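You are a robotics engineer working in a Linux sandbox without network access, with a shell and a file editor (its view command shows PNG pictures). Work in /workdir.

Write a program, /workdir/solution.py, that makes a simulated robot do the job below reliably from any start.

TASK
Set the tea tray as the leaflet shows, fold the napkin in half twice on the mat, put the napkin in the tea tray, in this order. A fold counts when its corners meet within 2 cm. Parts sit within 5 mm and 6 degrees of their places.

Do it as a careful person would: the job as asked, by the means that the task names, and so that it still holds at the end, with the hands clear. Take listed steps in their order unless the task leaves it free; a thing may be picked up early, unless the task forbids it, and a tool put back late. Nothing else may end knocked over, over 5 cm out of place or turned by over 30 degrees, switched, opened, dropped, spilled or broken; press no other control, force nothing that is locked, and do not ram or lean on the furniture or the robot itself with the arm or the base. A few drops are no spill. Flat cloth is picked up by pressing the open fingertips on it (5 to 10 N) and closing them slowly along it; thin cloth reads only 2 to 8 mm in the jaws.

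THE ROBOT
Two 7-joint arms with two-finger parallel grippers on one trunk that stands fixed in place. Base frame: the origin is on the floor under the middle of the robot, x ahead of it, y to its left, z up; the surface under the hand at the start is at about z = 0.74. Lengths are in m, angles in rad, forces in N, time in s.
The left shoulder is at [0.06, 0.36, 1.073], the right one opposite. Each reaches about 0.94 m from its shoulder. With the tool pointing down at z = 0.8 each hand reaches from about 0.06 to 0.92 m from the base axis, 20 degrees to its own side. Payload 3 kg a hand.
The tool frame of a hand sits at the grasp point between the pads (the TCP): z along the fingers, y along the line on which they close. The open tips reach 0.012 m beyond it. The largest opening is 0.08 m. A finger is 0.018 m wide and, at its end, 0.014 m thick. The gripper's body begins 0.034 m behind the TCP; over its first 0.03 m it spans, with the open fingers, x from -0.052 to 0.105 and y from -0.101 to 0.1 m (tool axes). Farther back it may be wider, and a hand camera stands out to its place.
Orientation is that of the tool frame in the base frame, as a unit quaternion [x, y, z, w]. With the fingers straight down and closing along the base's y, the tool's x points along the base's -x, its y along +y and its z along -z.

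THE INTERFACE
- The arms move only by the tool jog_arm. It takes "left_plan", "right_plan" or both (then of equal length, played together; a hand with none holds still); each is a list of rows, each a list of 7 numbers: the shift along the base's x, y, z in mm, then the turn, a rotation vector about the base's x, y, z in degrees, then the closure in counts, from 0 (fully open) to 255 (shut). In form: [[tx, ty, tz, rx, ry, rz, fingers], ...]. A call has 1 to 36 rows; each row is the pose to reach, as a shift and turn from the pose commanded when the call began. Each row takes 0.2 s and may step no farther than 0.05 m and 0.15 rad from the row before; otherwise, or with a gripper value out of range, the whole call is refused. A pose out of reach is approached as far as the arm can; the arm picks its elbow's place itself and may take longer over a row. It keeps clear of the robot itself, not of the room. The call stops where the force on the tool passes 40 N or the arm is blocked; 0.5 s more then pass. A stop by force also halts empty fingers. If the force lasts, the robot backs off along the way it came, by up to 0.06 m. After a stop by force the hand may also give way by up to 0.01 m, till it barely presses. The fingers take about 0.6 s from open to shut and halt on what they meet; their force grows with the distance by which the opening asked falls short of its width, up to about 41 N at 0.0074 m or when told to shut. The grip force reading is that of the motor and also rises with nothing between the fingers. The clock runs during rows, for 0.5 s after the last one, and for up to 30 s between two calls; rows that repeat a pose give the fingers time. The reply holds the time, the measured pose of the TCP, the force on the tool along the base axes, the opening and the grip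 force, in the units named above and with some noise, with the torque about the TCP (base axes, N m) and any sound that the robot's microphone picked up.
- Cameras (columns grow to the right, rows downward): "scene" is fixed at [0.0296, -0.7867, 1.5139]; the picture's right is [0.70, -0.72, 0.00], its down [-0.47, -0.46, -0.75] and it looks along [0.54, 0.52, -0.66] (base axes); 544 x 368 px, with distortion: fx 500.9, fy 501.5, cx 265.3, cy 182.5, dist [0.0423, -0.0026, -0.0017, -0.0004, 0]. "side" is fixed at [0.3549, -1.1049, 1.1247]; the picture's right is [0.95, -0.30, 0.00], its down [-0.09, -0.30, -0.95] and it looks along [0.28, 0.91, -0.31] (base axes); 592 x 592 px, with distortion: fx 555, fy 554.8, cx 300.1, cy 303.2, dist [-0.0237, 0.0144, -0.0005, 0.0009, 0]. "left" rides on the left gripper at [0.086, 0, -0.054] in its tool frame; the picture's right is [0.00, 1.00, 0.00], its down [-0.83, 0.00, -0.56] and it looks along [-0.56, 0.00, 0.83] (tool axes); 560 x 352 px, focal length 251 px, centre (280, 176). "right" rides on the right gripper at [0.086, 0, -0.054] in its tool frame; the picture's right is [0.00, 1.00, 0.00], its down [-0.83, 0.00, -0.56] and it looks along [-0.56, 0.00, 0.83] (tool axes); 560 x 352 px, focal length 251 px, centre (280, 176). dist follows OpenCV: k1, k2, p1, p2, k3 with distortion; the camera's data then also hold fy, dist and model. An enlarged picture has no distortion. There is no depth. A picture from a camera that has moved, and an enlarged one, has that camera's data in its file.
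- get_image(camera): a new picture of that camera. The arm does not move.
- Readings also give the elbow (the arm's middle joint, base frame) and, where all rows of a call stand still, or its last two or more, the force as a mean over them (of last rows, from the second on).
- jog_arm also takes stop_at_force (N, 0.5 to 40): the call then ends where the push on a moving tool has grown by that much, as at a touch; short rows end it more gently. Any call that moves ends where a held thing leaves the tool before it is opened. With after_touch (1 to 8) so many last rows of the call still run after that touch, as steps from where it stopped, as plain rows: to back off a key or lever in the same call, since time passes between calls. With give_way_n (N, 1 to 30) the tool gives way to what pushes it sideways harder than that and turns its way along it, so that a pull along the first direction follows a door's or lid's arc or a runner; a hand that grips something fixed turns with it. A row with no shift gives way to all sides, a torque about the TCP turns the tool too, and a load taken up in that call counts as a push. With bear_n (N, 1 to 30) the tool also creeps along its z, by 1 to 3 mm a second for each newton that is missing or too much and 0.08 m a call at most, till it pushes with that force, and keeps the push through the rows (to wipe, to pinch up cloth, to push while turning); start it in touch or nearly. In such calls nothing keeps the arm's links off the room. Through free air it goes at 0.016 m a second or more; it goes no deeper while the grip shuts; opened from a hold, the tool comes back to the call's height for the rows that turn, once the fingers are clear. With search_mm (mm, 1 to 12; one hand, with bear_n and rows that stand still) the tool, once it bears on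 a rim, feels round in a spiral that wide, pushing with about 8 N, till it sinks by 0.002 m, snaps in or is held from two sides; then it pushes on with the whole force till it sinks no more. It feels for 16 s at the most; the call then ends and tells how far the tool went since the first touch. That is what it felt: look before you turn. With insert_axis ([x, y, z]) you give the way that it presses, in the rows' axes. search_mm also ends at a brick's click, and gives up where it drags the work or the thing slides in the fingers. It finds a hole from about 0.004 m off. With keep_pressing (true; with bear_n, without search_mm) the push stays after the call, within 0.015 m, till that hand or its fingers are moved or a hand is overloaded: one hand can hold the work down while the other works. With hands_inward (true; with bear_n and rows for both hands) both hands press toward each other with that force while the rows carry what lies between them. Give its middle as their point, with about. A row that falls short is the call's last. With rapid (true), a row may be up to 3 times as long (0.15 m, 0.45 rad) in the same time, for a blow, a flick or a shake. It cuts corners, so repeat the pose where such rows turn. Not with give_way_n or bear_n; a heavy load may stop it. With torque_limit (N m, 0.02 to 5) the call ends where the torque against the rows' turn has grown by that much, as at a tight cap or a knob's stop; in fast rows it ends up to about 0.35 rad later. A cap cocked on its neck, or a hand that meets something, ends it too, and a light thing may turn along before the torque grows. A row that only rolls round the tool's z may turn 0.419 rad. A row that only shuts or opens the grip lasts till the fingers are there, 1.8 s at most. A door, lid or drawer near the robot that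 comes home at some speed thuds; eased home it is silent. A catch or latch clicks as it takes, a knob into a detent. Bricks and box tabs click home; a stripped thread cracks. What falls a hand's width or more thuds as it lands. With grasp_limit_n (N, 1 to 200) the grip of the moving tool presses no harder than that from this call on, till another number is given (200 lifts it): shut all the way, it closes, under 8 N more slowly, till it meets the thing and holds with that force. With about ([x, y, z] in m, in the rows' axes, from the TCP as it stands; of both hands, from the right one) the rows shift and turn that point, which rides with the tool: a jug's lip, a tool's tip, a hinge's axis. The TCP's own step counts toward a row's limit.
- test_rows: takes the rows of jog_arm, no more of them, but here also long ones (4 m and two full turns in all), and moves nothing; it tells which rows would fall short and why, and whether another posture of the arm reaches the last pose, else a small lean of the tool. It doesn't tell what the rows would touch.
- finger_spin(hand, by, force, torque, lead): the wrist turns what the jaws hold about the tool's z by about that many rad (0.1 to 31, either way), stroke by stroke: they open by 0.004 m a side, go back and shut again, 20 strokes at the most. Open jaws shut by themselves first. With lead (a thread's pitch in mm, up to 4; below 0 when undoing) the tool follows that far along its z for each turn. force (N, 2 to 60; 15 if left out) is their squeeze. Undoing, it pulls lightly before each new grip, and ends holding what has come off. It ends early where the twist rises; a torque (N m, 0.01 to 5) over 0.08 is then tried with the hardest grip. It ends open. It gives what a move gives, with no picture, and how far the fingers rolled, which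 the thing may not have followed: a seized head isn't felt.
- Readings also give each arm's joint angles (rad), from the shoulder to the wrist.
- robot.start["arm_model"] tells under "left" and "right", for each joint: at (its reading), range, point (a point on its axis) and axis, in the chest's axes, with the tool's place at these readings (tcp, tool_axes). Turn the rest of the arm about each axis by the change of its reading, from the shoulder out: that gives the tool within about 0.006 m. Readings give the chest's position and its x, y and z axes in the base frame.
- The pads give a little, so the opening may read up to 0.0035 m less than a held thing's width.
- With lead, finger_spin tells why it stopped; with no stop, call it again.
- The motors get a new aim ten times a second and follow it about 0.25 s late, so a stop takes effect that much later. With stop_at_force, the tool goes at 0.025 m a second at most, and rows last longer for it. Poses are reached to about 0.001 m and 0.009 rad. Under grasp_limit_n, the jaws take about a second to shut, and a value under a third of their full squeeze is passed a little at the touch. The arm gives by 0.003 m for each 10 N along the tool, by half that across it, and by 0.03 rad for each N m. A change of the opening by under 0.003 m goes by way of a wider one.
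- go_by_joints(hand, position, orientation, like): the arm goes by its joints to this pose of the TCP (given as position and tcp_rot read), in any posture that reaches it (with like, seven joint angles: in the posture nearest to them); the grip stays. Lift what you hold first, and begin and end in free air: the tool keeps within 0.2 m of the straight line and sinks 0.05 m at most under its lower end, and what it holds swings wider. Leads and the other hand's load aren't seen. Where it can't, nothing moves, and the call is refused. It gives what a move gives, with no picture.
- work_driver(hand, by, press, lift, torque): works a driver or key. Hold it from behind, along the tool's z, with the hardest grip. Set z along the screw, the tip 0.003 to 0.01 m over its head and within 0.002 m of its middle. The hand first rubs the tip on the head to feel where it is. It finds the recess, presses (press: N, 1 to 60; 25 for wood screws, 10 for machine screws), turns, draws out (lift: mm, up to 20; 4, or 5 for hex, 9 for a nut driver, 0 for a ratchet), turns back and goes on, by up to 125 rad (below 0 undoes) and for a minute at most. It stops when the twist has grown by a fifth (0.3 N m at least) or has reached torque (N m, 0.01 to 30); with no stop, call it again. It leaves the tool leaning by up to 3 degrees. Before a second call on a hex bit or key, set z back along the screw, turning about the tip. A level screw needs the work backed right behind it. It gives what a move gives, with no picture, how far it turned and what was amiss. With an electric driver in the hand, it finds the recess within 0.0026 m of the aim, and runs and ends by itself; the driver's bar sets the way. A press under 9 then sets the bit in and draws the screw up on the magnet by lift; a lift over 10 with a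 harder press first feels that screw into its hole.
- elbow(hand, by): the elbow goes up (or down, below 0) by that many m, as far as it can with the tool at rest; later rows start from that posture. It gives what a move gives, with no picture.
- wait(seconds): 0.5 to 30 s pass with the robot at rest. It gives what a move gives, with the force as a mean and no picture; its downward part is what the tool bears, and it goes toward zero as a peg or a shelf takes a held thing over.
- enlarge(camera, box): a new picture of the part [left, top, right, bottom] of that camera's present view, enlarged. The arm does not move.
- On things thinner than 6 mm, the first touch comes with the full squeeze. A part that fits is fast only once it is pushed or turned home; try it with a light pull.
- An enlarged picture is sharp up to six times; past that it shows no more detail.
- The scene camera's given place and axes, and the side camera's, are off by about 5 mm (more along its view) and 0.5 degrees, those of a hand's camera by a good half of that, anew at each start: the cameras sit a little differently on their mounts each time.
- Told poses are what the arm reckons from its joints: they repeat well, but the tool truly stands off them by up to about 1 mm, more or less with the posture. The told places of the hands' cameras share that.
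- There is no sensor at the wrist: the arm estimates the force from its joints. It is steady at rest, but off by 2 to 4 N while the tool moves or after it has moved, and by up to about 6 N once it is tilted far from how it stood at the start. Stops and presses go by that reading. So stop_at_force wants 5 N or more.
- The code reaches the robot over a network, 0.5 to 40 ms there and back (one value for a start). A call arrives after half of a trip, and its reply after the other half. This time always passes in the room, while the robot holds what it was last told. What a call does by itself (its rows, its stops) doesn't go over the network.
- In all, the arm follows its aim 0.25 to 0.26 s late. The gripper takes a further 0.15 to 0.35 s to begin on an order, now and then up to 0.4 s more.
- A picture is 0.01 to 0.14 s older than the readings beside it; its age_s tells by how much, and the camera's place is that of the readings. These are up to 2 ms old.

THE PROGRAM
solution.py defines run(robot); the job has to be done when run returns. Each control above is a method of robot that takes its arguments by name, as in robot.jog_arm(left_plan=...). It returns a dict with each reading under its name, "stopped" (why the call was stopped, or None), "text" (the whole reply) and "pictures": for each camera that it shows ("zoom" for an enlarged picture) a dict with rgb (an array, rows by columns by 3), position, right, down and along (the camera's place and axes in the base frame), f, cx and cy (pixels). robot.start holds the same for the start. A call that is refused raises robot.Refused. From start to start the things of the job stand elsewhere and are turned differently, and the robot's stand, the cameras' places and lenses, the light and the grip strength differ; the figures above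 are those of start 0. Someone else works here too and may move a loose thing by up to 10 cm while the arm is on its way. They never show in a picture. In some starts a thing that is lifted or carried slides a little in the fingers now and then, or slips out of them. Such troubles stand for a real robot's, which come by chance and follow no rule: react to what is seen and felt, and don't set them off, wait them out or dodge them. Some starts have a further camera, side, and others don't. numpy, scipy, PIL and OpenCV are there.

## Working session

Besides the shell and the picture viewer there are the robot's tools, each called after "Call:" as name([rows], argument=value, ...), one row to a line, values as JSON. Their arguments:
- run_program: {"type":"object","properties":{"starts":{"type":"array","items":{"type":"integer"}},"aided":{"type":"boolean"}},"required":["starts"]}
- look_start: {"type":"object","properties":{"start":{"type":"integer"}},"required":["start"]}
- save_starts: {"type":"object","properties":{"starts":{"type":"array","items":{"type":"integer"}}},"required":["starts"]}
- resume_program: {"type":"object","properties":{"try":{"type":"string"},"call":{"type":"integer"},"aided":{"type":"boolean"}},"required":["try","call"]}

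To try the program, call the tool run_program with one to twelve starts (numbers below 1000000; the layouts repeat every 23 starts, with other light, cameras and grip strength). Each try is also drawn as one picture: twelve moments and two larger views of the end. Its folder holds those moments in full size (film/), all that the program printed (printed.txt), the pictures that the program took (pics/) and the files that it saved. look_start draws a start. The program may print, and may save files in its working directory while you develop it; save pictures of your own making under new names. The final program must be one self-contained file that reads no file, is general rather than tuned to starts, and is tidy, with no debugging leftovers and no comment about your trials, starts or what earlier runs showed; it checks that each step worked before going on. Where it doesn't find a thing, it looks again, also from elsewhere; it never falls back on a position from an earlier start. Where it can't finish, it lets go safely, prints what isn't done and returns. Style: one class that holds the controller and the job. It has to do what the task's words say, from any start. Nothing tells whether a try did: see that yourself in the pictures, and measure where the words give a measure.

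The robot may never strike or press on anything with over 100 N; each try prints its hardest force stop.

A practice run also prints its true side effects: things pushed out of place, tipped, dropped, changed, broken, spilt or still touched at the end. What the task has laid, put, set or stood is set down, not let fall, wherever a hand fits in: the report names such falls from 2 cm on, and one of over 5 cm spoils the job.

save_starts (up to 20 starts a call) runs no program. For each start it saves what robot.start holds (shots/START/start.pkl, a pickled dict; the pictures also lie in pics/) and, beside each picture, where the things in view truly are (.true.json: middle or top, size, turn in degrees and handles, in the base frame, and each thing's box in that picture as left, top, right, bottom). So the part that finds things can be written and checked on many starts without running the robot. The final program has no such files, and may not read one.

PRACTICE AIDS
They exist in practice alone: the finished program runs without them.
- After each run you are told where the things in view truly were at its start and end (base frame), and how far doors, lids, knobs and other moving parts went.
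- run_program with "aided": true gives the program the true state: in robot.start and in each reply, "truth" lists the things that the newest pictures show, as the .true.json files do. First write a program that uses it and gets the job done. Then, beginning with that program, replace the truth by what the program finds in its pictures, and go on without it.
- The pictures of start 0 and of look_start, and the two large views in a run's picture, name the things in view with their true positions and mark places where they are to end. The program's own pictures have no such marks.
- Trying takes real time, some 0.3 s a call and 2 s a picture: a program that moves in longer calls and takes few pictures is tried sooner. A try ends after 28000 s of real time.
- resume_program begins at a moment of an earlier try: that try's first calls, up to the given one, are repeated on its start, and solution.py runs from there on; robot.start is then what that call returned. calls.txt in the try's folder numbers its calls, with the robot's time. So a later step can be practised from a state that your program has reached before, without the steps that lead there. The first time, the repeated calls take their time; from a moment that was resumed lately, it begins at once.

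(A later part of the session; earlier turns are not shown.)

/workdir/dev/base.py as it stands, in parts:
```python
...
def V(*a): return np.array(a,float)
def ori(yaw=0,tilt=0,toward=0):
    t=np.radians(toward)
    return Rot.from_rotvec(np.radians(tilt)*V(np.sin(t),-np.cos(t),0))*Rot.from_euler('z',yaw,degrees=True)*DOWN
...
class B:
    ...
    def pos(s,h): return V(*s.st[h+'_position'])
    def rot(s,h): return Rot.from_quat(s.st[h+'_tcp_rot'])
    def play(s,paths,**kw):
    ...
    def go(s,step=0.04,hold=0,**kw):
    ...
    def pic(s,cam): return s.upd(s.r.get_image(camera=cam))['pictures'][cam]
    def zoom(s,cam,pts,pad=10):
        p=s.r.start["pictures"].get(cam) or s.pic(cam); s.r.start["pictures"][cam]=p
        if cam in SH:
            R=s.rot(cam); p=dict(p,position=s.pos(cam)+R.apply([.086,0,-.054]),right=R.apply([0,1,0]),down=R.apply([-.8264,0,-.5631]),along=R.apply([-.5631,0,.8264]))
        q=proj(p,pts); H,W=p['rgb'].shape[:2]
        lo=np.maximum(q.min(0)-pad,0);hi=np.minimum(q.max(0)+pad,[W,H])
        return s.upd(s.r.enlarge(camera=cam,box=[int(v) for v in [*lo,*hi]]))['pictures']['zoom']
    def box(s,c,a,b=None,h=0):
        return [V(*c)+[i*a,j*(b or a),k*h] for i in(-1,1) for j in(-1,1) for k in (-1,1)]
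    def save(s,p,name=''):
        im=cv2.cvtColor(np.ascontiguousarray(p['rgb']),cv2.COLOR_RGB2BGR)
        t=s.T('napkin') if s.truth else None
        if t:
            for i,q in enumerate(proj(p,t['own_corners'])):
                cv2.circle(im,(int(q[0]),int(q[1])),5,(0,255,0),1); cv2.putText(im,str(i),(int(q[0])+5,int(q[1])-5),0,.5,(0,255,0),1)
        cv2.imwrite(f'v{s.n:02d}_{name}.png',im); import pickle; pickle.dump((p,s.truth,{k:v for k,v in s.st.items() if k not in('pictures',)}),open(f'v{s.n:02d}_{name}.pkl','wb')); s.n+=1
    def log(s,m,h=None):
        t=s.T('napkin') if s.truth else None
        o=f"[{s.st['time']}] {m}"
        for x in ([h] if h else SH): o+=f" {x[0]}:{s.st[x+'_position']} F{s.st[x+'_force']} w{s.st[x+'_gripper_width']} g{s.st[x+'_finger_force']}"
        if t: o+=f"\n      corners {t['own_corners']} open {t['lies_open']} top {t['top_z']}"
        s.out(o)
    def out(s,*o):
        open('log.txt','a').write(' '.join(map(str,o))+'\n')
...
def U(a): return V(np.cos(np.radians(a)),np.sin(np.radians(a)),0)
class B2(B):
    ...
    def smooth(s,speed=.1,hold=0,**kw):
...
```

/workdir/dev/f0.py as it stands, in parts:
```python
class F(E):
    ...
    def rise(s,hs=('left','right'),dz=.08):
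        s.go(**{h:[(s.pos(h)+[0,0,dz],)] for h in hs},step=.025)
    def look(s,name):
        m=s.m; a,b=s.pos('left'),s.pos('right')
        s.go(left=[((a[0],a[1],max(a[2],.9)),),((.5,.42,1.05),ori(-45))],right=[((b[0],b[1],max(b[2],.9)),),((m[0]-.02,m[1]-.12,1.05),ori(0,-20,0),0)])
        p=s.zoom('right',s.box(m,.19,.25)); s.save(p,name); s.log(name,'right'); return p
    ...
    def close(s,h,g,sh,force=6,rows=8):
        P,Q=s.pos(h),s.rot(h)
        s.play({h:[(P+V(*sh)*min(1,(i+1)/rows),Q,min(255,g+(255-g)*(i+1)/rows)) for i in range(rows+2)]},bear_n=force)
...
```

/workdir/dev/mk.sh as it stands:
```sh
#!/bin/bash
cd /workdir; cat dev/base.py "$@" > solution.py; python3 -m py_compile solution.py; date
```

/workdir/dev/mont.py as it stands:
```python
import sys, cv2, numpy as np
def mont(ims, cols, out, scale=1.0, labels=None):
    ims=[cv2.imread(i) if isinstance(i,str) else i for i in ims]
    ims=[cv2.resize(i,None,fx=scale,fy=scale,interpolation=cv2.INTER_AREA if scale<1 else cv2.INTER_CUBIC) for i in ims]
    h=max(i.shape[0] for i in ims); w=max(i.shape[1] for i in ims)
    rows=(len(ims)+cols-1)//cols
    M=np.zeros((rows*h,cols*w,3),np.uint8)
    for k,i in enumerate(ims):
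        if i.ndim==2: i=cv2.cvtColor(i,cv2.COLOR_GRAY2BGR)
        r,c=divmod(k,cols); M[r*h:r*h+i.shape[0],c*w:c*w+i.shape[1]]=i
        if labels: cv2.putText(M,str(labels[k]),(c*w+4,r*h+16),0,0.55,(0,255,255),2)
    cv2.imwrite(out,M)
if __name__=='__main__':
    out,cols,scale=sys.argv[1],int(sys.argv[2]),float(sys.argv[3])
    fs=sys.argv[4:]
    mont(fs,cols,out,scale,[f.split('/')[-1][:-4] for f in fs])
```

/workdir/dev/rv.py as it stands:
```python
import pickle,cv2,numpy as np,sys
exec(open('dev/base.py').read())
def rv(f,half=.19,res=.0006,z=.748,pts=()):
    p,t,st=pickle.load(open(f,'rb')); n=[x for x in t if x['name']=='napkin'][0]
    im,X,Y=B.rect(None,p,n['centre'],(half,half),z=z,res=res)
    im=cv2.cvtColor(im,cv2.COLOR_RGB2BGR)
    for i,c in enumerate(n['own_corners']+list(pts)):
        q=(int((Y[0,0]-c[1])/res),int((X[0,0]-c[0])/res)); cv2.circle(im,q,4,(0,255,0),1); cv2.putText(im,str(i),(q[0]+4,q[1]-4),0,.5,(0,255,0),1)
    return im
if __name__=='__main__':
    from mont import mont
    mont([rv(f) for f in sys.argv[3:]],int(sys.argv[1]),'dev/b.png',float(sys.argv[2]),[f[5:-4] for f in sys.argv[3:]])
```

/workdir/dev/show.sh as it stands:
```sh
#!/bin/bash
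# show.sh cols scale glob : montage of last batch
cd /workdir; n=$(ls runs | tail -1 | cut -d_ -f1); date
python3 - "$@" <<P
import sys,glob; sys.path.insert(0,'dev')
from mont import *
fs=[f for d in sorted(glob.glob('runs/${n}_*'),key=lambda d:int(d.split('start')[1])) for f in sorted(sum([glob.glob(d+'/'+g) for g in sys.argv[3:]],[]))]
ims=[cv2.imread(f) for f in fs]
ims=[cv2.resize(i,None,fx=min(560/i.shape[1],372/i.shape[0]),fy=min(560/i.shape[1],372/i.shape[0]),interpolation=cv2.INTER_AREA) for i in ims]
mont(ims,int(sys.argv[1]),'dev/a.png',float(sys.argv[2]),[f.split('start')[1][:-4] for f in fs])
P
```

View /workdir/dev/a.png

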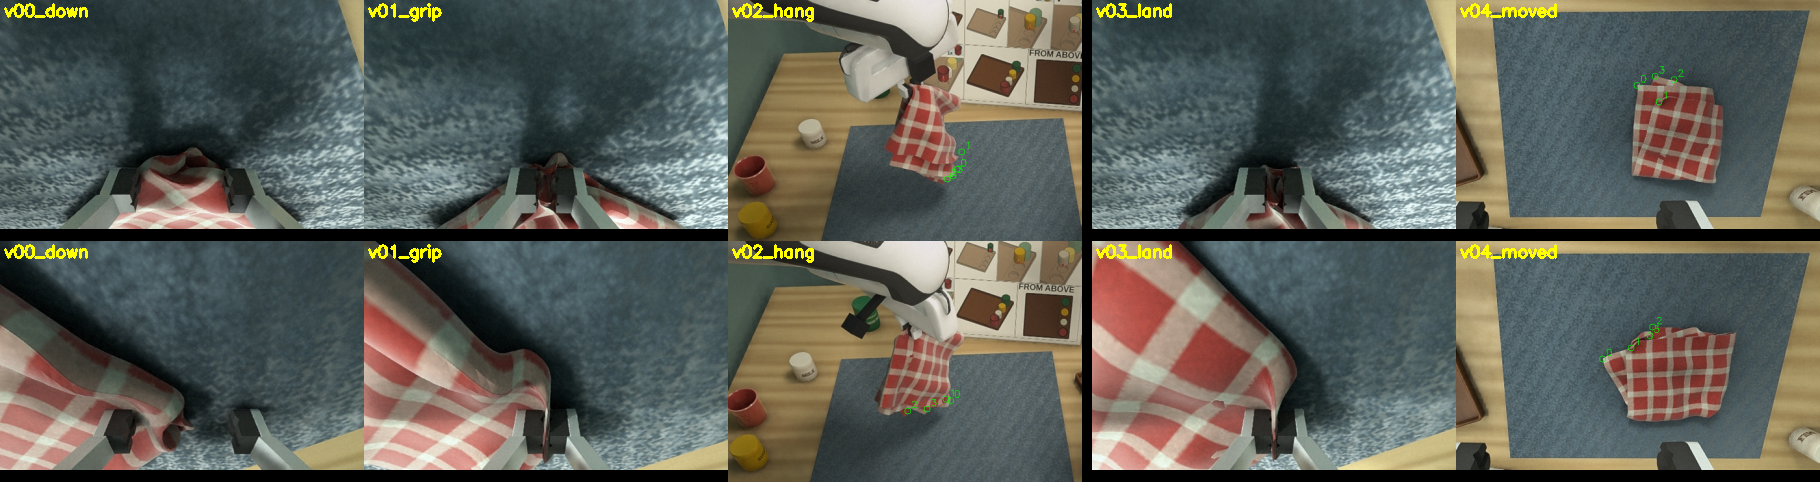

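```bash
cd /workdir && python3 dev/rv.py 3 0.9 runs/035_start9/v*moved.pkl runs/037_start9/v*moved.pkl runs/033_start9/v*moved.pkl; python3 dev/mont.py dev/a.png 3 1.0 runs/035_start9/v0[0-3]*.png runs/037_start9/v0[0-2]*.png
```

```text
(no output)
```

View /workdir/dev/b.png

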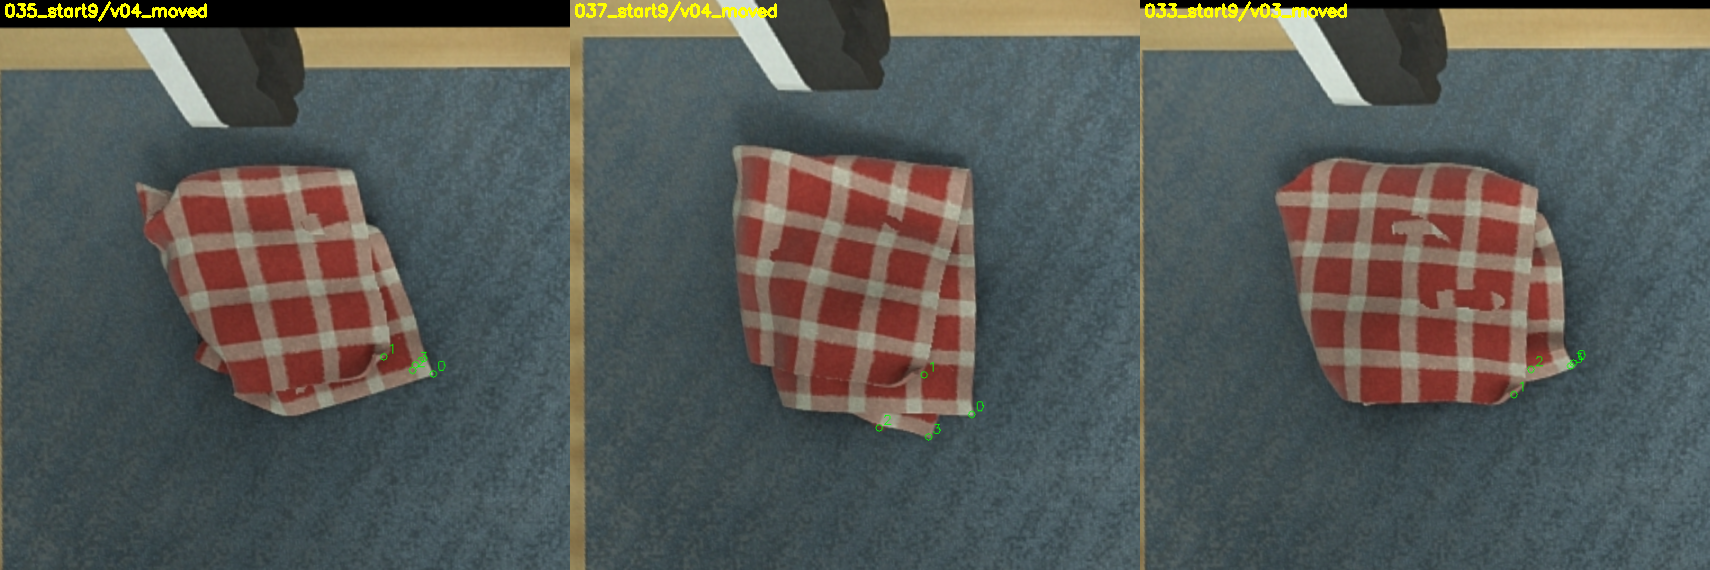

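```bash
cd /workdir && cat > dev/t1.py <<'P'
def run(robot):
    s=F(robot); m=s.m; h='left'
    s.pic('right'); s.go(right=[((.45,-.3,1.0),ori(45))])
    a=46; q=V(.463,.072,0)+.029*U(a); R=ori(a)
    s.go(left=[((q[0],q[1],.95),R,0),((q[0],q[1],.78),),((q[0],q[1],.76),)])
    s.go(left=[((q[0],q[1],.75),)],step=.0007,stop_at_force=5); s.log('down',h); s.out(s.st['left_torque']); s.save(s.pic(h),'down')
    P,Q=s.pos(h),s.rot(h)
    s.play({h:[(P,Q,i*16) for i in range(1,9)]},bear_n=3); s.log('half',h); s.save(s.pic(h),'half')
    s.play({h:[(P,Q,min(255,128+i*16)) for i in range(1,10)]},bear_n=3); s.log('pinched',h); s.save(s.pic(h),'grip')
    P=s.pos(h); d=-U(a)
    s.smooth(**{h:[(P+[0,0,.04],),(P-.06*d+[0,0,.16],),(P-.12*d+[0,0,.25],)]},speed=.07,hold=4)
    s.log('hang',h); s.save(s.zoom('scene',s.box(s.pos(h)-[0,0,.1],.13,.13,.13)),'hang')
    s.smooth(**{h:[(P-.26*d+[0,0,.25],)]},hold=3)
    s.smooth(**{h:[(P-.25*d+[0,0,.21],),(P-.20*d+[0,0,.175],),(P-.04*d+[0,0,.03],),(P+[0,0,.008],)]},speed=.07)
    s.log('landed',h); s.save(s.pic(h),'land')
    s.play({h:[(s.pos(h),s.rot(h),255-i*25) for i in range(1,8)]})
    s.rise((h,))
    s.look('moved')
P
dev/mk.sh dev/f0.py dev/t1.py
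```

```text
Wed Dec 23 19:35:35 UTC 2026
```

Call:
resume_program(try="029_start9", call=142, aided=true)

```text
start 9: the program ran to its end; ended at 354 s after 20 calls; force stops 0; side effects: none; picture: runs/039_start9/film.png
truly, at the start (base frame, m): tea tray middle [0.512, -0.371, 0.751], turned -162.0 degrees; tea caddy middle [0.826, 0.295, 0.776], turned -46.0 degrees; sugar tin middle [0.432, 0.463, 0.767], turned 3.0 degrees; milk powder tin middle [0.66, 0.414, 0.765], turned -51.0 degrees; enamel cup middle [0.539, 0.498, 0.771], turned 101.0 degrees; napkin middle [0.502, 0.113, 0.76], its own corners [[0.448, 0.207, 0.744], [0.479, 0.094, 0.744], [0.543, -0.033, 0.744], [0.547, 0.193, 0.744]], 31% lying open; mat top [0.52, 0.095, 0.743], turned -90.0 degrees; tea tray top [0.548, -0.36, 0.746], turned -162.0 degrees; tea tray leaflet middle [0.849, -0.033, 0.873], turned -99.0 degrees
truly, at the end (base frame, m): tea tray middle [0.512, -0.371, 0.751], turned -162.0 degrees; tea caddy middle [0.826, 0.295, 0.776], turned -46.0 degrees; sugar tin middle [0.432, 0.463, 0.767], turned 3.0 degrees; milk powder tin middle [0.66, 0.414, 0.765], turned -51.0 degrees; enamel cup middle [0.539, 0.498, 0.771], turned 101.0 degrees; napkin middle [0.593, 0.191, 0.752], its own corners [[0.465, 0.072, 0.744], [0.487, 0.078, 0.76], [0.553, 0.27, 0.744], [0.544, 0.27, 0.745]], 32% lying open; mat top [0.52, 0.095, 0.743], turned -90.0 degrees; tea tray top [0.548, -0.36, 0.746], turned -162.0 degrees; tea tray leaflet middle [0.849, -0.033, 0.873], turned -99.0 degrees
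```

```bash
cd /workdir && cat runs/039_start9/log.txt; dev/show.sh 3 1.0 'v*.png'
```

```text
  stopped: stopped in row 9 (left hand): the force on the tool changed 
[319.9] down l:[0.4829, 0.0929, 0.7571] F[0.8, 0.6, 0.7] w0.0798 g0.1
      corners [[0.462, 0.071, 0.745], [0.487, 0.082, 0.761], [0.474, 0.082, 0.744], [0.462, 0.077, 0.744]] open 0.26 top 0.767
[-0.06, 0.07, -0.09]
[324.1] half l:[0.4837, 0.0924, 0.7568] F[-0.5, 0.8, 4.3] w0.0394 g0.1
      corners [[0.477, 0.064, 0.749], [0.483, 0.088, 0.765], [0.474, 0.082, 0.744], [0.464, 0.077, 0.746]] open 0.25 top 0.77
[331.5] pinched l:[0.4822, 0.0931, 0.7571] F[1.2, 0.2, 3.0] w0.003 g3.0
      corners [[0.465, 0.073, 0.758], [0.486, 0.097, 0.767], [0.474, 0.082, 0.743], [0.463, 0.075, 0.744]] open 0.23 top 0.782
[337.2] hang l:[0.5658, 0.1795, 1.0068] F[0.9, -1.8, -1.1] w0.003 g2.5
      corners [[0.548, 0.16, 1.005], [0.57, 0.184, 1.017], [0.478, 0.139, 0.744], [0.47, 0.14, 0.746]] open 0.13 top 1.033
[346.0] landed l:[0.4828, 0.0929, 0.7652] F[1.5, 1.2, -0.7] w0.003 g2.8
      corners [[0.465, 0.073, 0.763], [0.487, 0.097, 0.775], [0.553, 0.27, 0.744], [0.544, 0.27, 0.745]] open 0.3 top 0.791
[354.1] moved r:[0.4997, -0.0248, 1.05] F[-0.2, -1.2, 0.7] w0.08 g0.1
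      corners [[0.465, 0.072, 0.744], [0.487, 0.078, 0.76], [0.553, 0.27, 0.744], [0.544, 0.27, 0.745]] open 0.32 top 0.786
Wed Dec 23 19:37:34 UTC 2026
```

View /workdir/dev/a.png

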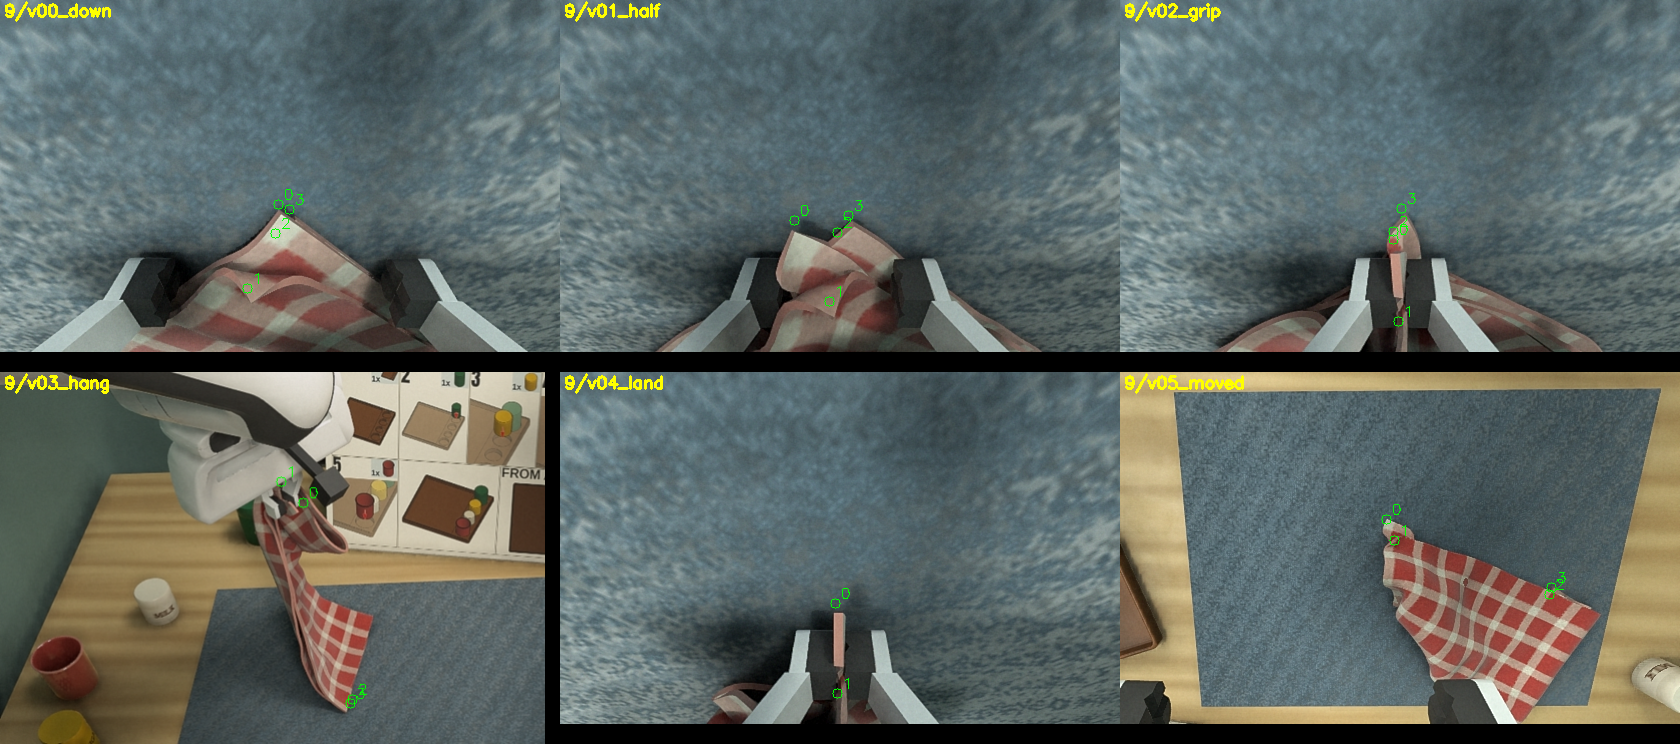

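```bash
cd /workdir && cat > dev/t0.py <<'P'
def carry(s,h,q,yaw,w,force=6):
    g=255*(1-w/80); R=ori(yaw); d=U(90)
    s.go(**{h:[((q[0],q[1],.95),R,g),((q[0],q[1],.775),)]})
    s.go(**{h:[((q[0],q[1],.75),)]},step=.002,stop_at_force=force); s.save(s.pic(h),'down'); s.log('down',h)
    s.close(h,g,(0,0,0),force=force,rows=7)
    s.log('pinched',h); s.save(s.pic(h),'grip')
    P=s.pos(h)
    s.smooth(**{h:[(P+[0,0,.04],),(P-.05*d+[0,0,.14],),(P-.10*d+[0,0,.22],)]},speed=.07,hold=4,grasp_limit_n=25)
    s.log('hang',h); s.save(s.zoom('scene',s.box(s.pos(h)-[0,0,.1],.13,.13,.13)),'hang')
    s.smooth(**{h:[(P-.27*d+[0,0,.22],)]},hold=3)
    s.smooth(**{h:[(P-.26*d+[0,0,.18],),(P-.17*d+[0,0,.13],),(P-.04*d+[0,0,.03],),(P+[0,0,.008],)]},speed=.07)
    s.log('landed',h); s.save(s.pic(h),'land')
    s.play({h:[(s.pos(h),s.rot(h),255-i*25) for i in range(1,8)]})
    s.rise((h,))
P
cat > dev/t1.py <<'P'
def run(robot):
    s=F(robot); m=s.m
    s.pic('right'); s.go(right=[((.45,-.3,1.0),ori(45))])
    carry(s,'left',(.535,.2505),-88,40)
    s.look('moved')
P
dev/mk.sh dev/f0.py dev/t0.py dev/t1.py
```

```text
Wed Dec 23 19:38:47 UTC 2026
```

Call:
resume_program(try="029_start9", call=142, aided=true)

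```text
start 9: the program ran to its end; ended at 357 s after 18 calls; force stops 1, the hardest at 40 N; side effects: none; picture: runs/040_start9/film.png
truly, at the start (base frame, m): tea tray middle [0.512, -0.371, 0.751], turned -162.0 degrees; tea caddy middle [0.826, 0.295, 0.776], turned -46.0 degrees; sugar tin middle [0.432, 0.463, 0.767], turned 3.0 degrees; milk powder tin middle [0.66, 0.414, 0.765], turned -51.0 degrees; enamel cup middle [0.539, 0.498, 0.771], turned 101.0 degrees; napkin middle [0.502, 0.113, 0.76], its own corners [[0.448, 0.207, 0.744], [0.479, 0.094, 0.744], [0.543, -0.033, 0.744], [0.547, 0.193, 0.744]], 31% lying open; mat top [0.52, 0.095, 0.743], turned -90.0 degrees; tea tray top [0.548, -0.36, 0.746], turned -162.0 degrees; tea tray leaflet middle [0.849, -0.033, 0.873], turned -99.0 degrees
truly, at the end (base frame, m): tea tray middle [0.512, -0.371, 0.751], turned -162.0 degrees; tea caddy middle [0.826, 0.295, 0.776], turned -46.0 degrees; sugar tin middle [0.432, 0.463, 0.767], turned 3.0 degrees; milk powder tin middle [0.66, 0.414, 0.765], turned -51.0 degrees; enamel cup middle [0.539, 0.498, 0.771], turned 101.0 degrees; napkin middle [0.541, 0.161, 0.747], its own corners [[0.462, 0.073, 0.746], [0.484, 0.09, 0.76], [0.474, 0.082, 0.744], [0.462, 0.077, 0.744]], 26% lying open; mat top [0.52, 0.095, 0.743], turned -90.0 degrees; tea tray top [0.548, -0.36, 0.746], turned -162.0 degrees; tea tray leaflet middle [0.849, -0.033, 0.873], turned -99.0 degrees
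```

```bash
cd /workdir && cat runs/040_start9/log.txt; dev/show.sh 3 1.0 'v*.png'
```

```text
  stopped: stopped in row 13 (left hand): the force on the tool changed
[319.1] down l:[0.5354, 0.2505, 0.7554] F[2.1, -0.8, 0.2] w0.0397 g0.0
      corners [[0.462, 0.071, 0.745], [0.486, 0.083, 0.761], [0.474, 0.082, 0.744], [0.462, 0.077, 0.744]] open 0.26 top 0.767
  stopped: stopped in row 2 (left hand): the force on the tool passed its limit at 40 N (the readings are from after the stop); the commanded pose is now the measured one
[320.2] pinched l:[0.535, 0.2508, 0.7553] F[-5.0, 1.9, 0.3] w0.029 g0.1
      corners [[0.462, 0.071, 0.745], [0.486, 0.083, 0.761], [0.474, 0.082, 0.744], [0.462, 0.077, 0.744]] open 0.26 top 0.767
[325.3] hang l:[0.5351, 0.1505, 0.9753] F[2.5, 1.1, -0.6] w0.0 g17.1
      corners [[0.462, 0.071, 0.745], [0.486, 0.083, 0.761], [0.474, 0.082, 0.744], [0.462, 0.077, 0.744]] open 0.26 top 0.767
[334.5] landed l:[0.5343, 0.2509, 0.7634] F[0.1, -1.3, 1.0] w0.0 g17.3
      corners [[0.462, 0.073, 0.745], [0.485, 0.089, 0.761], [0.474, 0.082, 0.744], [0.462, 0.077, 0.744]] open 0.26 top 0.768
[356.4] moved r:[0.4996, -0.0248, 1.0503] F[-0.1, -0.2, 1.3] w0.08 g0.1
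      corners [[0.462, 0.073, 0.746], [0.484, 0.09, 0.76], [0.474, 0.082, 0.744], [0.462, 0.077, 0.744]] open 0.26 top 0.771
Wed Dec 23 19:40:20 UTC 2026
```

View /workdir/dev/a.png

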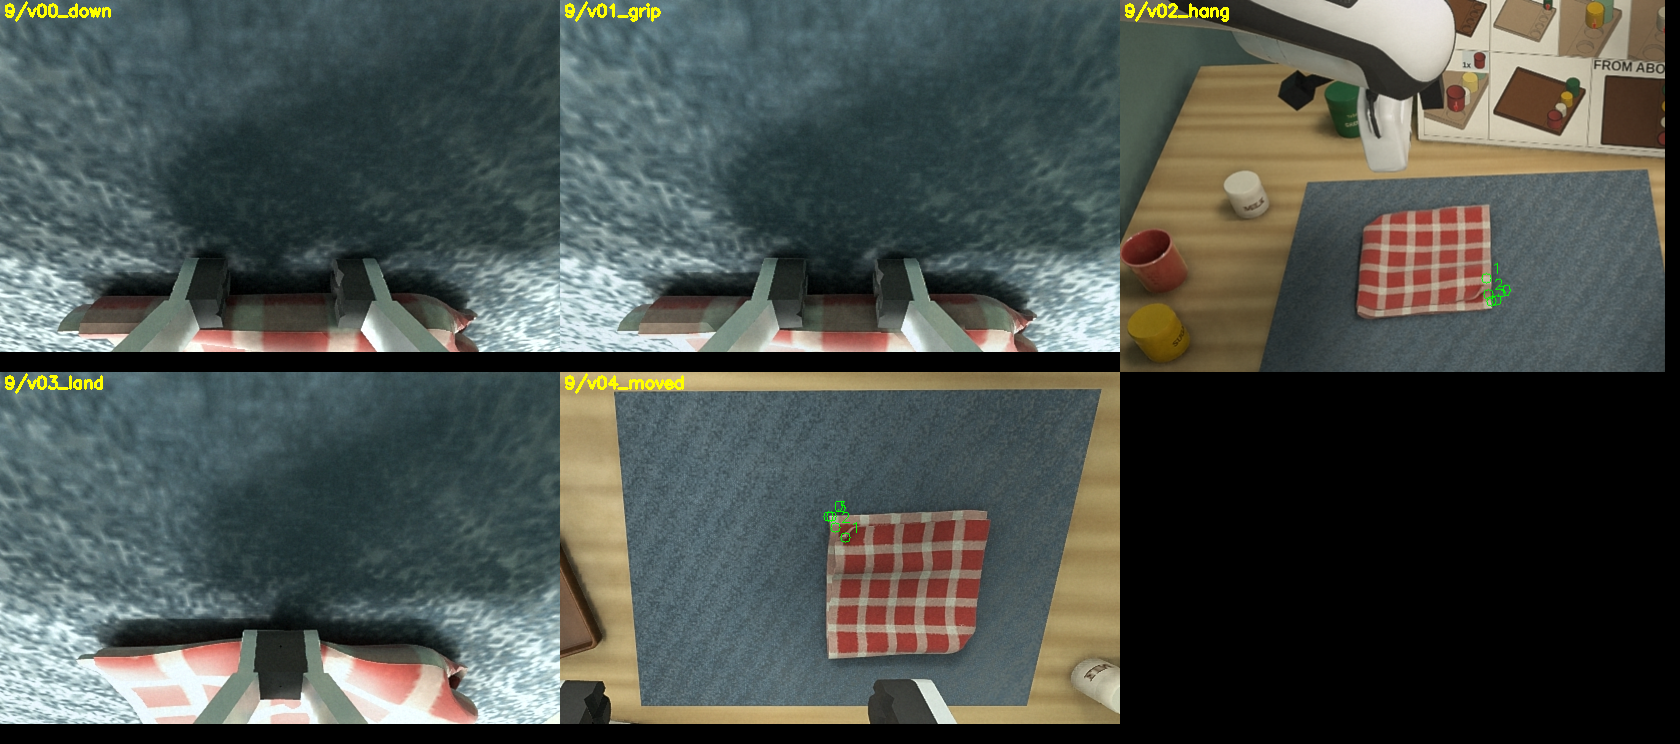

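```bash
cd /workdir && cat > dev/t0.py <<'P'
def carry(s,h,q,yaw,w,force=6,sh=(0,0,0)):
    g=255*(1-w/80); R=ori(yaw); d=U(90)
    s.go(**{h:[((q[0],q[1],.95),R,g),((q[0],q[1],.775),)]})
    s.go(**{h:[((q[0],q[1],.75),)]},step=.003,stop_at_force=force); s.save(s.pic(h),'down'); s.log('down',h)
    s.close(h,g,sh,force=force,rows=5)
    s.log('pinched',h); s.save(s.pic(h),'grip')
    P=s.pos(h)
    s.smooth(**{h:[(P+[0,0,.04],),(P-.05*d+[0,0,.14],),(P-.10*d+[0,0,.22],)]},speed=.07,hold=4)
    s.log('hang',h); s.save(s.zoom('scene',s.box(s.pos(h)-[0,0,.1],.13,.13,.13)),'hang')
    Q=s.pos(h); s.go(right=[((Q[0],Q[1]-.3,.95),ori(90,55,90))]); s.save(s.zoom('right',s.box(Q-[0,0,.1],.11,.11,.11)),'hang')
    s.go(right=[((.42,-.35,.95),ori(90))])
    s.smooth(**{h:[(P-.27*d+[0,0,.22],)]},hold=3)
    s.smooth(**{h:[(P-.26*d+[0,0,.18],),(P-.17*d+[0,0,.13],),(P-.04*d+[0,0,.03],),(P+[0,0,.008],)]},speed=.07)
    s.log('landed',h)
    P=s.pos(h); s.play({h:[(P-V(*sh)*i/6,s.rot(h),255-i*(255-g)/6) for i in range(1,7)]})
    s.rise((h,))
P
cat > dev/t1.py <<'P'
def run(robot):
    s=F(robot); m=s.m
    s.pic('right'); s.go(right=[((.45,-.3,1.0),ori(45))])
    carry(s,'left',(.54,.238),2,36,sh=(0,-.018,0))
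    s.look('moved')
P
dev/mk.sh dev/f0.py dev/t0.py dev/t1.py
```

```text
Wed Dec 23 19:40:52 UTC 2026
```

Call:
resume_program(try="029_start9", call=142, aided=true)

```text
start 9: the program ran to its end; ended at 346 s after 20 calls; force stops 0; side effects: none; picture: runs/041_start9/film.png
truly, at the start (base frame, m): tea tray middle [0.512, -0.371, 0.751], turned -162.0 degrees; tea caddy middle [0.826, 0.295, 0.776], turned -46.0 degrees; sugar tin middle [0.432, 0.463, 0.767], turned 3.0 degrees; milk powder tin middle [0.66, 0.414, 0.765], turned -51.0 degrees; enamel cup middle [0.539, 0.498, 0.771], turned 101.0 degrees; napkin middle [0.502, 0.113, 0.76], its own corners [[0.448, 0.207, 0.744], [0.479, 0.094, 0.744], [0.543, -0.033, 0.744], [0.547, 0.193, 0.744]], 31% lying open; mat top [0.52, 0.095, 0.743], turned -90.0 degrees; tea tray top [0.548, -0.36, 0.746], turned -162.0 degrees; tea tray leaflet middle [0.849, -0.033, 0.873], turned -99.0 degrees
truly, at the end (base frame, m): tea tray middle [0.512, -0.371, 0.751], turned -162.0 degrees; tea caddy middle [0.826, 0.295, 0.776], turned -46.0 degrees; sugar tin middle [0.432, 0.463, 0.767], turned 3.0 degrees; milk powder tin middle [0.66, 0.414, 0.765], turned -51.0 degrees; enamel cup middle [0.539, 0.498, 0.771], turned 101.0 degrees; napkin middle [0.544, 0.151, 0.746], its own corners [[0.465, 0.066, 0.745], [0.49, 0.075, 0.762], [0.467, 0.075, 0.744], [0.464, 0.069, 0.745]], 25% lying open; mat top [0.52, 0.095, 0.743], turned -90.0 degrees; tea tray top [0.548, -0.36, 0.746], turned -162.0 degrees; tea tray leaflet middle [0.849, -0.033, 0.873], turned -99.0 degrees
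```

```bash
cd /workdir && cat runs/041_start9/log.txt; dev/show.sh 3 1.0 'v*.png'
```

```text
  stopped: stopped in row 9 (left hand): the force on the tool changed 
[318.6] down l:[0.5407, 0.2379, 0.7583] F[0.7, -1.5, 1.0] w0.0358 g0.1
      corners [[0.462, 0.071, 0.745], [0.487, 0.083, 0.761], [0.474, 0.082, 0.744], [0.462, 0.077, 0.744]] open 0.26 top 0.767
[320.6] pinched l:[0.5414, 0.2217, 0.758] F[0.4, 3.9, 5.0] w0.0034 g21.8
      corners [[0.463, 0.071, 0.746], [0.486, 0.084, 0.761], [0.474, 0.081, 0.744], [0.463, 0.075, 0.744]] open 0.24 top 0.772
[325.7] hang l:[0.5406, 0.1206, 0.9757] F[1.2, 0.7, -1.4] w0.0034 g22.2
      corners [[0.466, 0.12, 0.807], [0.484, 0.095, 0.821], [0.462, 0.126, 0.814], [0.462, 0.124, 0.809]] open 0.07 top 0.979
[339.6] landed l:[0.5417, 0.2211, 0.7662] F[0.3, -0.3, -0.2] w0.0034 g22.2
      corners [[0.465, 0.066, 0.746], [0.491, 0.075, 0.762], [0.467, 0.076, 0.744], [0.464, 0.069, 0.745]] open 0.24 top 0.771
[346.2] moved r:[0.5, -0.0251, 1.0498] F[0.4, 0.4, 0.9] w0.08 g0.2
      corners [[0.465, 0.066, 0.745], [0.49, 0.075, 0.762], [0.467, 0.075, 0.744], [0.464, 0.069, 0.745]] open 0.25 top 0.762
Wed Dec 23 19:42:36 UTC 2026
```

View /workdir/dev/a.png

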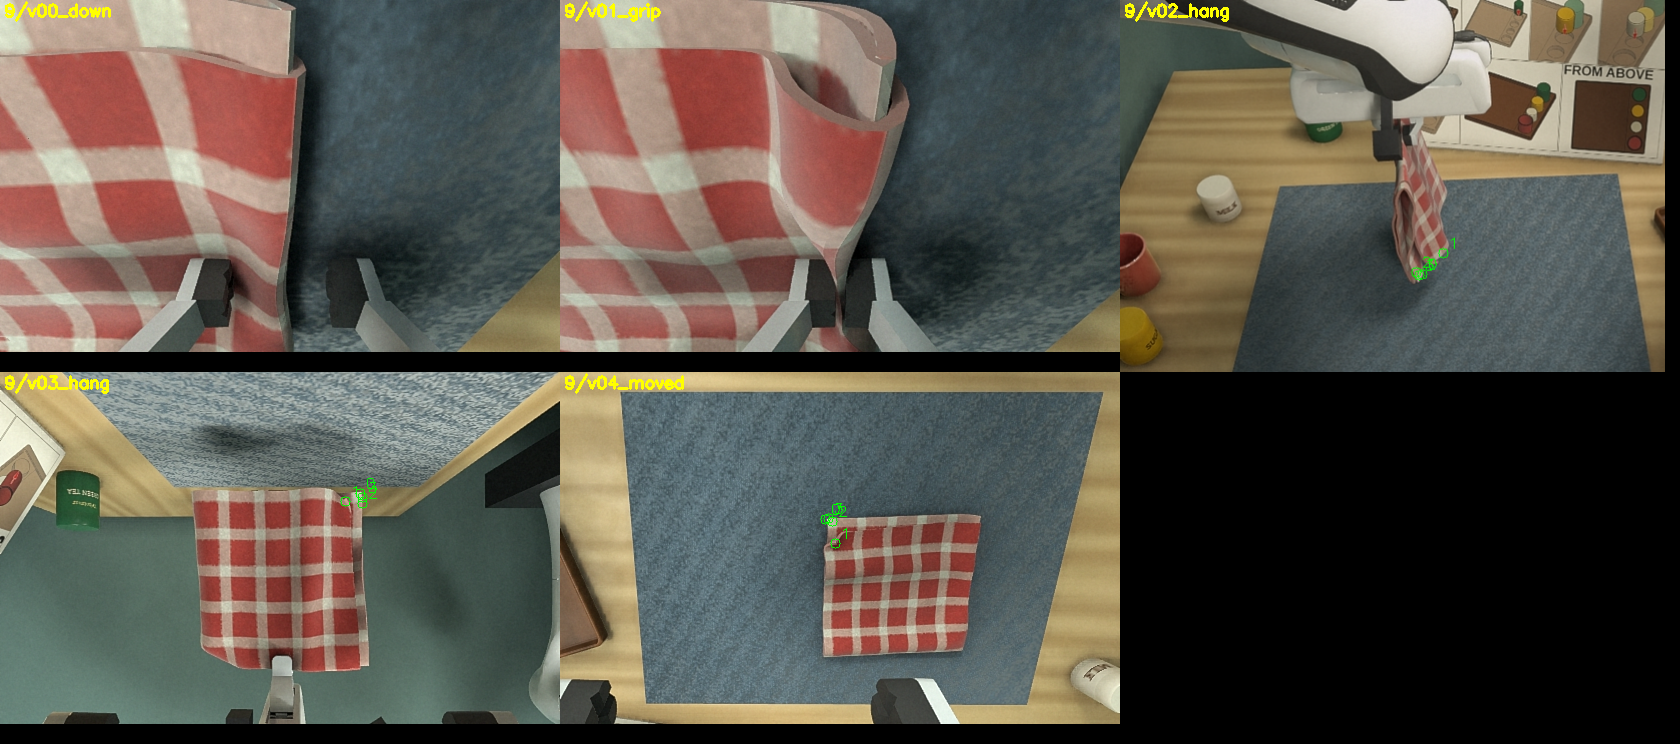

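```bash
cd /workdir && python3 - <<'P'
import json,glob,pickle,numpy as np
for i in range(0,40,3):
    st=pickle.load(open(f'shots/{i}/start.pkl','rb'))
    p=st['pictures']['left']; q=st['pictures']['right']
    print(i,p['rgb'].shape,{k:p[k] for k in p if k in('f','fy','cx','cy','dist','model')},q['rgb'].shape,q['f'],q.get('dist'),st['left_tcp_rot'],list(st['pictures']))
p,t,st=pickle.load(open('runs/041_start9/v04_moved.pkl','rb'))
print({k:(v if k!='rgb' else v.shape) for k,v in p.items()}); print(st['text'][:1500])
P
python3 - <<'P'
import pickle,numpy as np
from scipy.spatial.transform import Rotation as R
for i in range(0,12):
    st=pickle.load(open(f'/workdir/shots/{i}/start.pkl','rb'))
    for h in('left','right'):
        p=st['pictures'][h]; r=R.from_quat(st[h+'_tcp_rot']).inv()
        print(i,h,np.round(r.apply(np.array(p['position'])-st[h+'_position']),4),np.round(r.apply(p['along']),3),np.round(r.apply(p['right']),3))
P
```

```text
0 (352, 560, 3) {'f': 250.6, 'cx': 280.0, 'cy': 176.0} (352, 560, 3) 250.6 None [0.0, 1.0, 0.0, 0.0] ['scene', 'right', 'left', 'side']
3 (352, 560, 3) {'f': 250.6, 'cx': 280.0, 'cy': 176.0} (352, 560, 3) 250.6 None [0.001, 1.0, 0.0, 0.0] ['scene', 'right', 'left', 'side']
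6 (352, 560, 3) {'f': 250.6, 'cx': 280.0, 'cy': 176.0} (352, 560, 3) 250.6 None [0.0, 1.0, 0.0, 0.0] ['scene', 'right', 'left', 'side']
9 (352, 560, 3) {'f': 250.6, 'cx': 280.0, 'cy': 176.0} (352, 560, 3) 250.6 None [0.0, 1.0, 0.0, 0.0] ['scene', 'right', 'left', 'side']
12 (352, 560, 3) {'f': 250.6, 'cx': 280.0, 'cy': 176.0} (352, 560, 3) 250.6 None [0.001, 1.0, 0.0, -0.001] ['scene', 'right', 'left', 'side']
15 (352, 560, 3) {'f': 250.6, 'cx': 280.0, 'cy': 176.0} (352, 560, 3) 250.6 None [0.002, 1.0, 0.0, 0.0] ['scene', 'right', 'left', 'side']
18 (352, 560, 3) {'f': 250.6, 'cx': 280.0, 'cy': 176.0} (352, 560, 3) 250.6 None [-0.001, 1.0, 0.0, 0.0] ['scene', 'right', 'left', 'side']
21 (352, 560, 3) {'f': 250.6, 'cx': 280.0, 'cy': 176.0} (352, 560, 3) 250.6 None [-0.002, 1.0, 0.0, -0.001] ['scene', 'right', 'left', 'side']
24 (352, 560, 3) {'f': 250.6, 'cx': 280.0, 'cy': 176.0} (352, 560, 3) 250.6 None [-0.001, 1.0, 0.0, -0.001] ['scene', 'right', 'left', 'side']
27 (352, 560, 3) {'f': 250.6, 'cx': 280.0, 'cy': 176.0} (352, 560, 3) 250.6 None [0.0, 1.0, 0.0, 0.0] ['scene', 'right', 'left', 'side']
30 (352, 560, 3) {'f': 250.6, 'cx': 280.0, 'cy': 176.0} (352, 560, 3) 250.6 None [0.0, 1.0, 0.0, 0.001] ['scene', 'right', 'left', 'side']
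33 (352, 560, 3) {'f': 250.6, 'cx': 280.0, 'cy': 176.0} (352, 560, 3) 250.6 None [0.0, 1.0, 0.0, -0.001] ['scene', 'right', 'left', 'side']
36 (352, 560, 3) {'f': 250.6, 'cx': 280.0, 'cy': 176.0} (352, 560, 3) 250.6 None [0.0, 1.0, 0.001, 0.0] ['scene', 'right', 'left', 'side']
39 (352, 560, 3) {'f': 250.6, 'cx': 280.0, 'cy': 176.0} (352, 560, 3) 250.6 None [-0.001, 1.0, 0.0, 0.0] ['scene', 'right', 'left', 'side']
{'position': array([ 0.4385, -0.0255,  1.1291]), 'right': array([-7.6e-03,  1.0e+00, -9.0e-04]), 'down': array([0.968 , 0.0076, 0.2509]), 'along': array([ 0.2509,  0.0011, -0.9681]), 'f': 336.7, 'cx': 183.8, 'cy': 209.6, 'age_s': 0.035, 'rgb': (352, 560, 3)}
1.34 times; it has an f, cx and cy of its own
0 left [ 0.0859 -0.0007 -0.0539] [-0.563  0.     0.826] [-0.  1. -0.]
0 right [ 0.0872 -0.0003 -0.0532] [-0.563  0.     0.827] [ 0.  1. -0.]
1 left [ 0.0863 -0.0006 -0.0538] [-0.562 -0.     0.827] [-0.  1.  0.]
1 right [ 0.0873 -0.0001 -0.0536] [-0.562 -0.     0.827] [-0.  1.  0.]
2 left [ 0.0854 -0.0005 -0.0537] [-0.562  0.     0.827] [ 0.  1. -0.]
2 right [ 0.0868 -0.0012 -0.0536] [-0.563  0.001  0.827] [0.001 1.    0.   ]
3 left [ 0.0855 -0.0007 -0.0535] [-0.562  0.001  0.827] [-0.     1.    -0.002]
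3 right [ 0.087  -0.0007 -0.0532] [-0.562  0.001  0.827] [ 0.001  1.    -0.001]
4 left [ 0.0872 -0.0006 -0.0534] [-0.562  0.     0.827] [-0.  1. -0.]
4 right [ 0.0869  0.0007 -0.0535] [-0.563 -0.     0.827] [-0.001  1.    -0.   ]
5 left [ 0.0863  0.0007 -0.0538] [-0.563 -0.001  0.826] [-0.001  1.     0.001]
5 right [ 0.0853  0.     -0.0536] [-0.562 -0.001  0.827] [-0.002  1.     0.   ]
6 left [ 0.0868  0.0001 -0.0538] [-0.562 -0.     0.827] [-0.001  1.    -0.   ]
6 right [ 0.0861  0.0006 -0.0536] [-0.561  0.     0.828] [-0.001  1.    -0.001]
7 left [ 0.0856  0.0001 -0.0535] [-0.561  0.     0.828] [0. 1. 0.]
7 right [ 0.0866 -0.001  -0.0537] [-0.562 -0.     0.827] [-0.  1.  0.]
8 left [ 0.0856  0.0007 -0.0537] [-0.563  0.     0.827] [0.001 1.    0.   ]
8 right [ 0.0857 -0.0012 -0.0533] [-0.563 -0.     0.826] [0.001 1.    0.001]
9 left [ 0.0866  0.0008 -0.0536] [-0.563  0.     0.826] [0.001 1.    0.   ]
9 right [ 0.085   0.     -0.0536] [-0.563 -0.001  0.826] [-0.     1.     0.001]
10 left [ 0.0871 -0.0005 -0.0536] [-0.564 -0.     0.826] [0.001 1.    0.001]
10 right [ 0.0863  0.001  -0.0534] [-0.564 -0.001  0.826] [0.001 1.    0.002]
11 left [ 0.0871 -0.0002 -0.054 ] [-0.563  0.     0.827] [-0.  1. -0.]
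11 right [ 0.087   0.0011 -0.0533] [-0.563 -0.001  0.826] [-0.001  1.     0.   ]
```

```bash
mkdir -p /workdir/dev/old && cd /workdir/dev && mv e?.py old/ && cat > k0.py <<'P'
import cv2, numpy as np, pickle
from scipy.spatial.transform import Rotation
HANDS=('left','right'); SIDE={'left':1,'right':-1}
def vec(*a): return np.array(a,float)
def unit(d): return vec(np.cos(np.radians(d)),np.sin(np.radians(d)))
def wrap(a,c=0,per=360): return (a-c+per/2)%per-per/2+c
def pose(xy,z,yaw=0,lean=(0,0),w=80): return vec(xy[0],xy[1],z,yaw,lean[0],lean[1],w)
def turn(q):
    q=np.atleast_2d(q); o=np.zeros(len(q))
    return Rotation.from_rotvec(np.c_[q[:,5],-q[:,4],o],degrees=True)*Rotation.from_rotvec(np.c_[o,o,q[:,3]],degrees=True)*Rotation.from_quat([0,1,0,0])
class K:
    def __init__(s,robot):
        s.robot=robot; s.now=dict(robot.start); s.aim={h:vec(*s.now[h+'_position'],0,0,0,80) for h in HANDS}; s.n=0; s.D=[]
    def call(s,name,**kw):
        r=getattr(s.robot,name)(**kw); s.now.update(r); return r
    def move(s,ways,speed=.2,**kw):
        keys={h:np.array([s.aim[h],*w]) for h,w in ways.items()}
        dur=np.max([np.maximum(np.linalg.norm(np.diff(k[:,:3],axis=0),axis=1)/speed,(np.abs(np.diff(k[:,3]))**2+np.linalg.norm(np.diff(k[:,4:6],axis=0),axis=1)**2)**.5/36) for k in keys.values()],0)+1e-3
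        T=np.r_[0,np.cumsum(dur)]; n=int(np.ceil(T[-1]/.2)); t=np.arange(1,n+1)/n*T[-1]
        rows={h:np.array([np.interp(t,T,c) for c in k.T]).T for h,k in keys.items()}
        for a in range(0,n,36):
            plans={}
            for h,r in rows.items():
                r=r[a:a+36]
                plans[h+'_plan']=np.c_[(r[:,:3]-s.now[h+'_position'])*1000,(turn(r)*Rotation.from_quat(s.now[h+'_tcp_rot']).inv()).as_rotvec(degrees=True),np.round(255*(1-r[:,6]/80))].tolist()
                s.aim[h]=r[-1]
            r=s.call('jog_arm',**plans,**kw)
            if r['stopped']: print(r['stopped'])
        s.D.append(('move',{h:s.aim[h].copy() for h in HANDS},{k:v for k,v in s.now.items() if k not in('pictures','truth')}))
    def shot(s,name,*cams):
        for c in cams:
            r=s.call('get_image',camera=c); s.D.append((name,c,r['pictures'][c],r.get('truth'),{k:v for k,v in s.now.items() if k not in('pictures','truth')}))
def run(robot):
    s=K(robot); T={t['name']+('T' if 'top' in t else ''):t for t in robot.start['truth']}
    s.D.append(('start',robot.start))
    s.move({h:[pose(s.aim[h],1.12),pose((.42,.30*SIDE[h]),1.2)] for h in HANDS}); s.shot('s1',*HANDS)
    for d in s.D[-2:]: T.update({t['name']+('T' if 'top' in t else ''):t for t in d[3]})
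    s.move({h:[pose((.52,.32*SIDE[h]),1.16,0,(-28,0))] for h in HANDS}); s.shot('s2',*HANDS,'scene')
    for d in s.D[-3:]: T.update({t['name']+('T' if 'top' in t else ''):t for t in d[3]})
    m=vec(*T['matT']['top'][:2]); c=vec(min(m[0],.68),m[1]*.5)
    s.move({h:[pose(c+[0,.17*SIDE[h]],1.08,-90*SIDE[h],(0,0))] for h in HANDS}); s.shot('c1',*HANDS)
    s.move({h:[pose(c+[0.03,.19*SIDE[h]],1.04,-180*SIDE[h],(15,0))] for h in HANDS}); s.shot('c2',*HANDS)
    ts='left' if T['tea tray']['centre'][1]>0 else 'right'; o='left' if ts=='right' else 'right'
    tr=vec(*T['tea tray']['centre'][:2]); pk=tr+.11*unit(T['tea tray']['yaw'])
    tins=[vec(*T[n]['centre'][:2]) for n in('tea caddy','sugar tin','milk powder tin','enamel cup')]
    s.move({h:[pose((.55,.33*SIDE[h]),1.1,0)] for h in HANDS})
    s.move({ts:[pose(tr-[.04,0],1.02,0,(-10,0))],o:[pose(np.mean(tins,0)-[.06,0],1.05,0,(-5,0))]}); s.shot('t1',*HANDS)
    for k,t in enumerate(tins):
        s.move({ts:[pose(pk-[.03,0],.95-.025*k,-30*k*SIDE[ts])],o:[pose(t-[.04,0],.93)]}); s.shot('t2',*HANDS)
    s.move({h:[pose((.55,.35*SIDE[h]),1.1,0)] for h in HANDS})
    if m[0]<.7:
        for q in([(.7,.14),.88,-90,(0,0)],[(.72,0),.88,-90,(10,-10)],[(.5,-.2),.9,-45,(10,-12)],[(.45,.1),1.22,-90,(0,0)],[(.3,.2),1.09,-90,(0,0)],[(.35,0),.86,-180,(0,-20)],[(.6,.2),.86,80,(0,0)]):
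            s.move({'left':[pose(*q)]})
    else:
        for q in([(.7,.14),1.0,-90,(0,0)],[(.7,.1),.88,-90,(0,0)],[(.72,0),.88,-90,(10,-10)],[(.76,.04),.88,-90,(20,-5)],[(.66,.1),1.22,-90,(30,-10)],[(.62,.0),.9,-180,(0,-20)],[(.65,.2),.9,80,(0,0)]):
            s.move({'left':[pose(*q)]})
    pickle.dump(s.D,open('D.pkl','wb'))
P
cp k0.py ../solution.py
```

```text
(no output)
```

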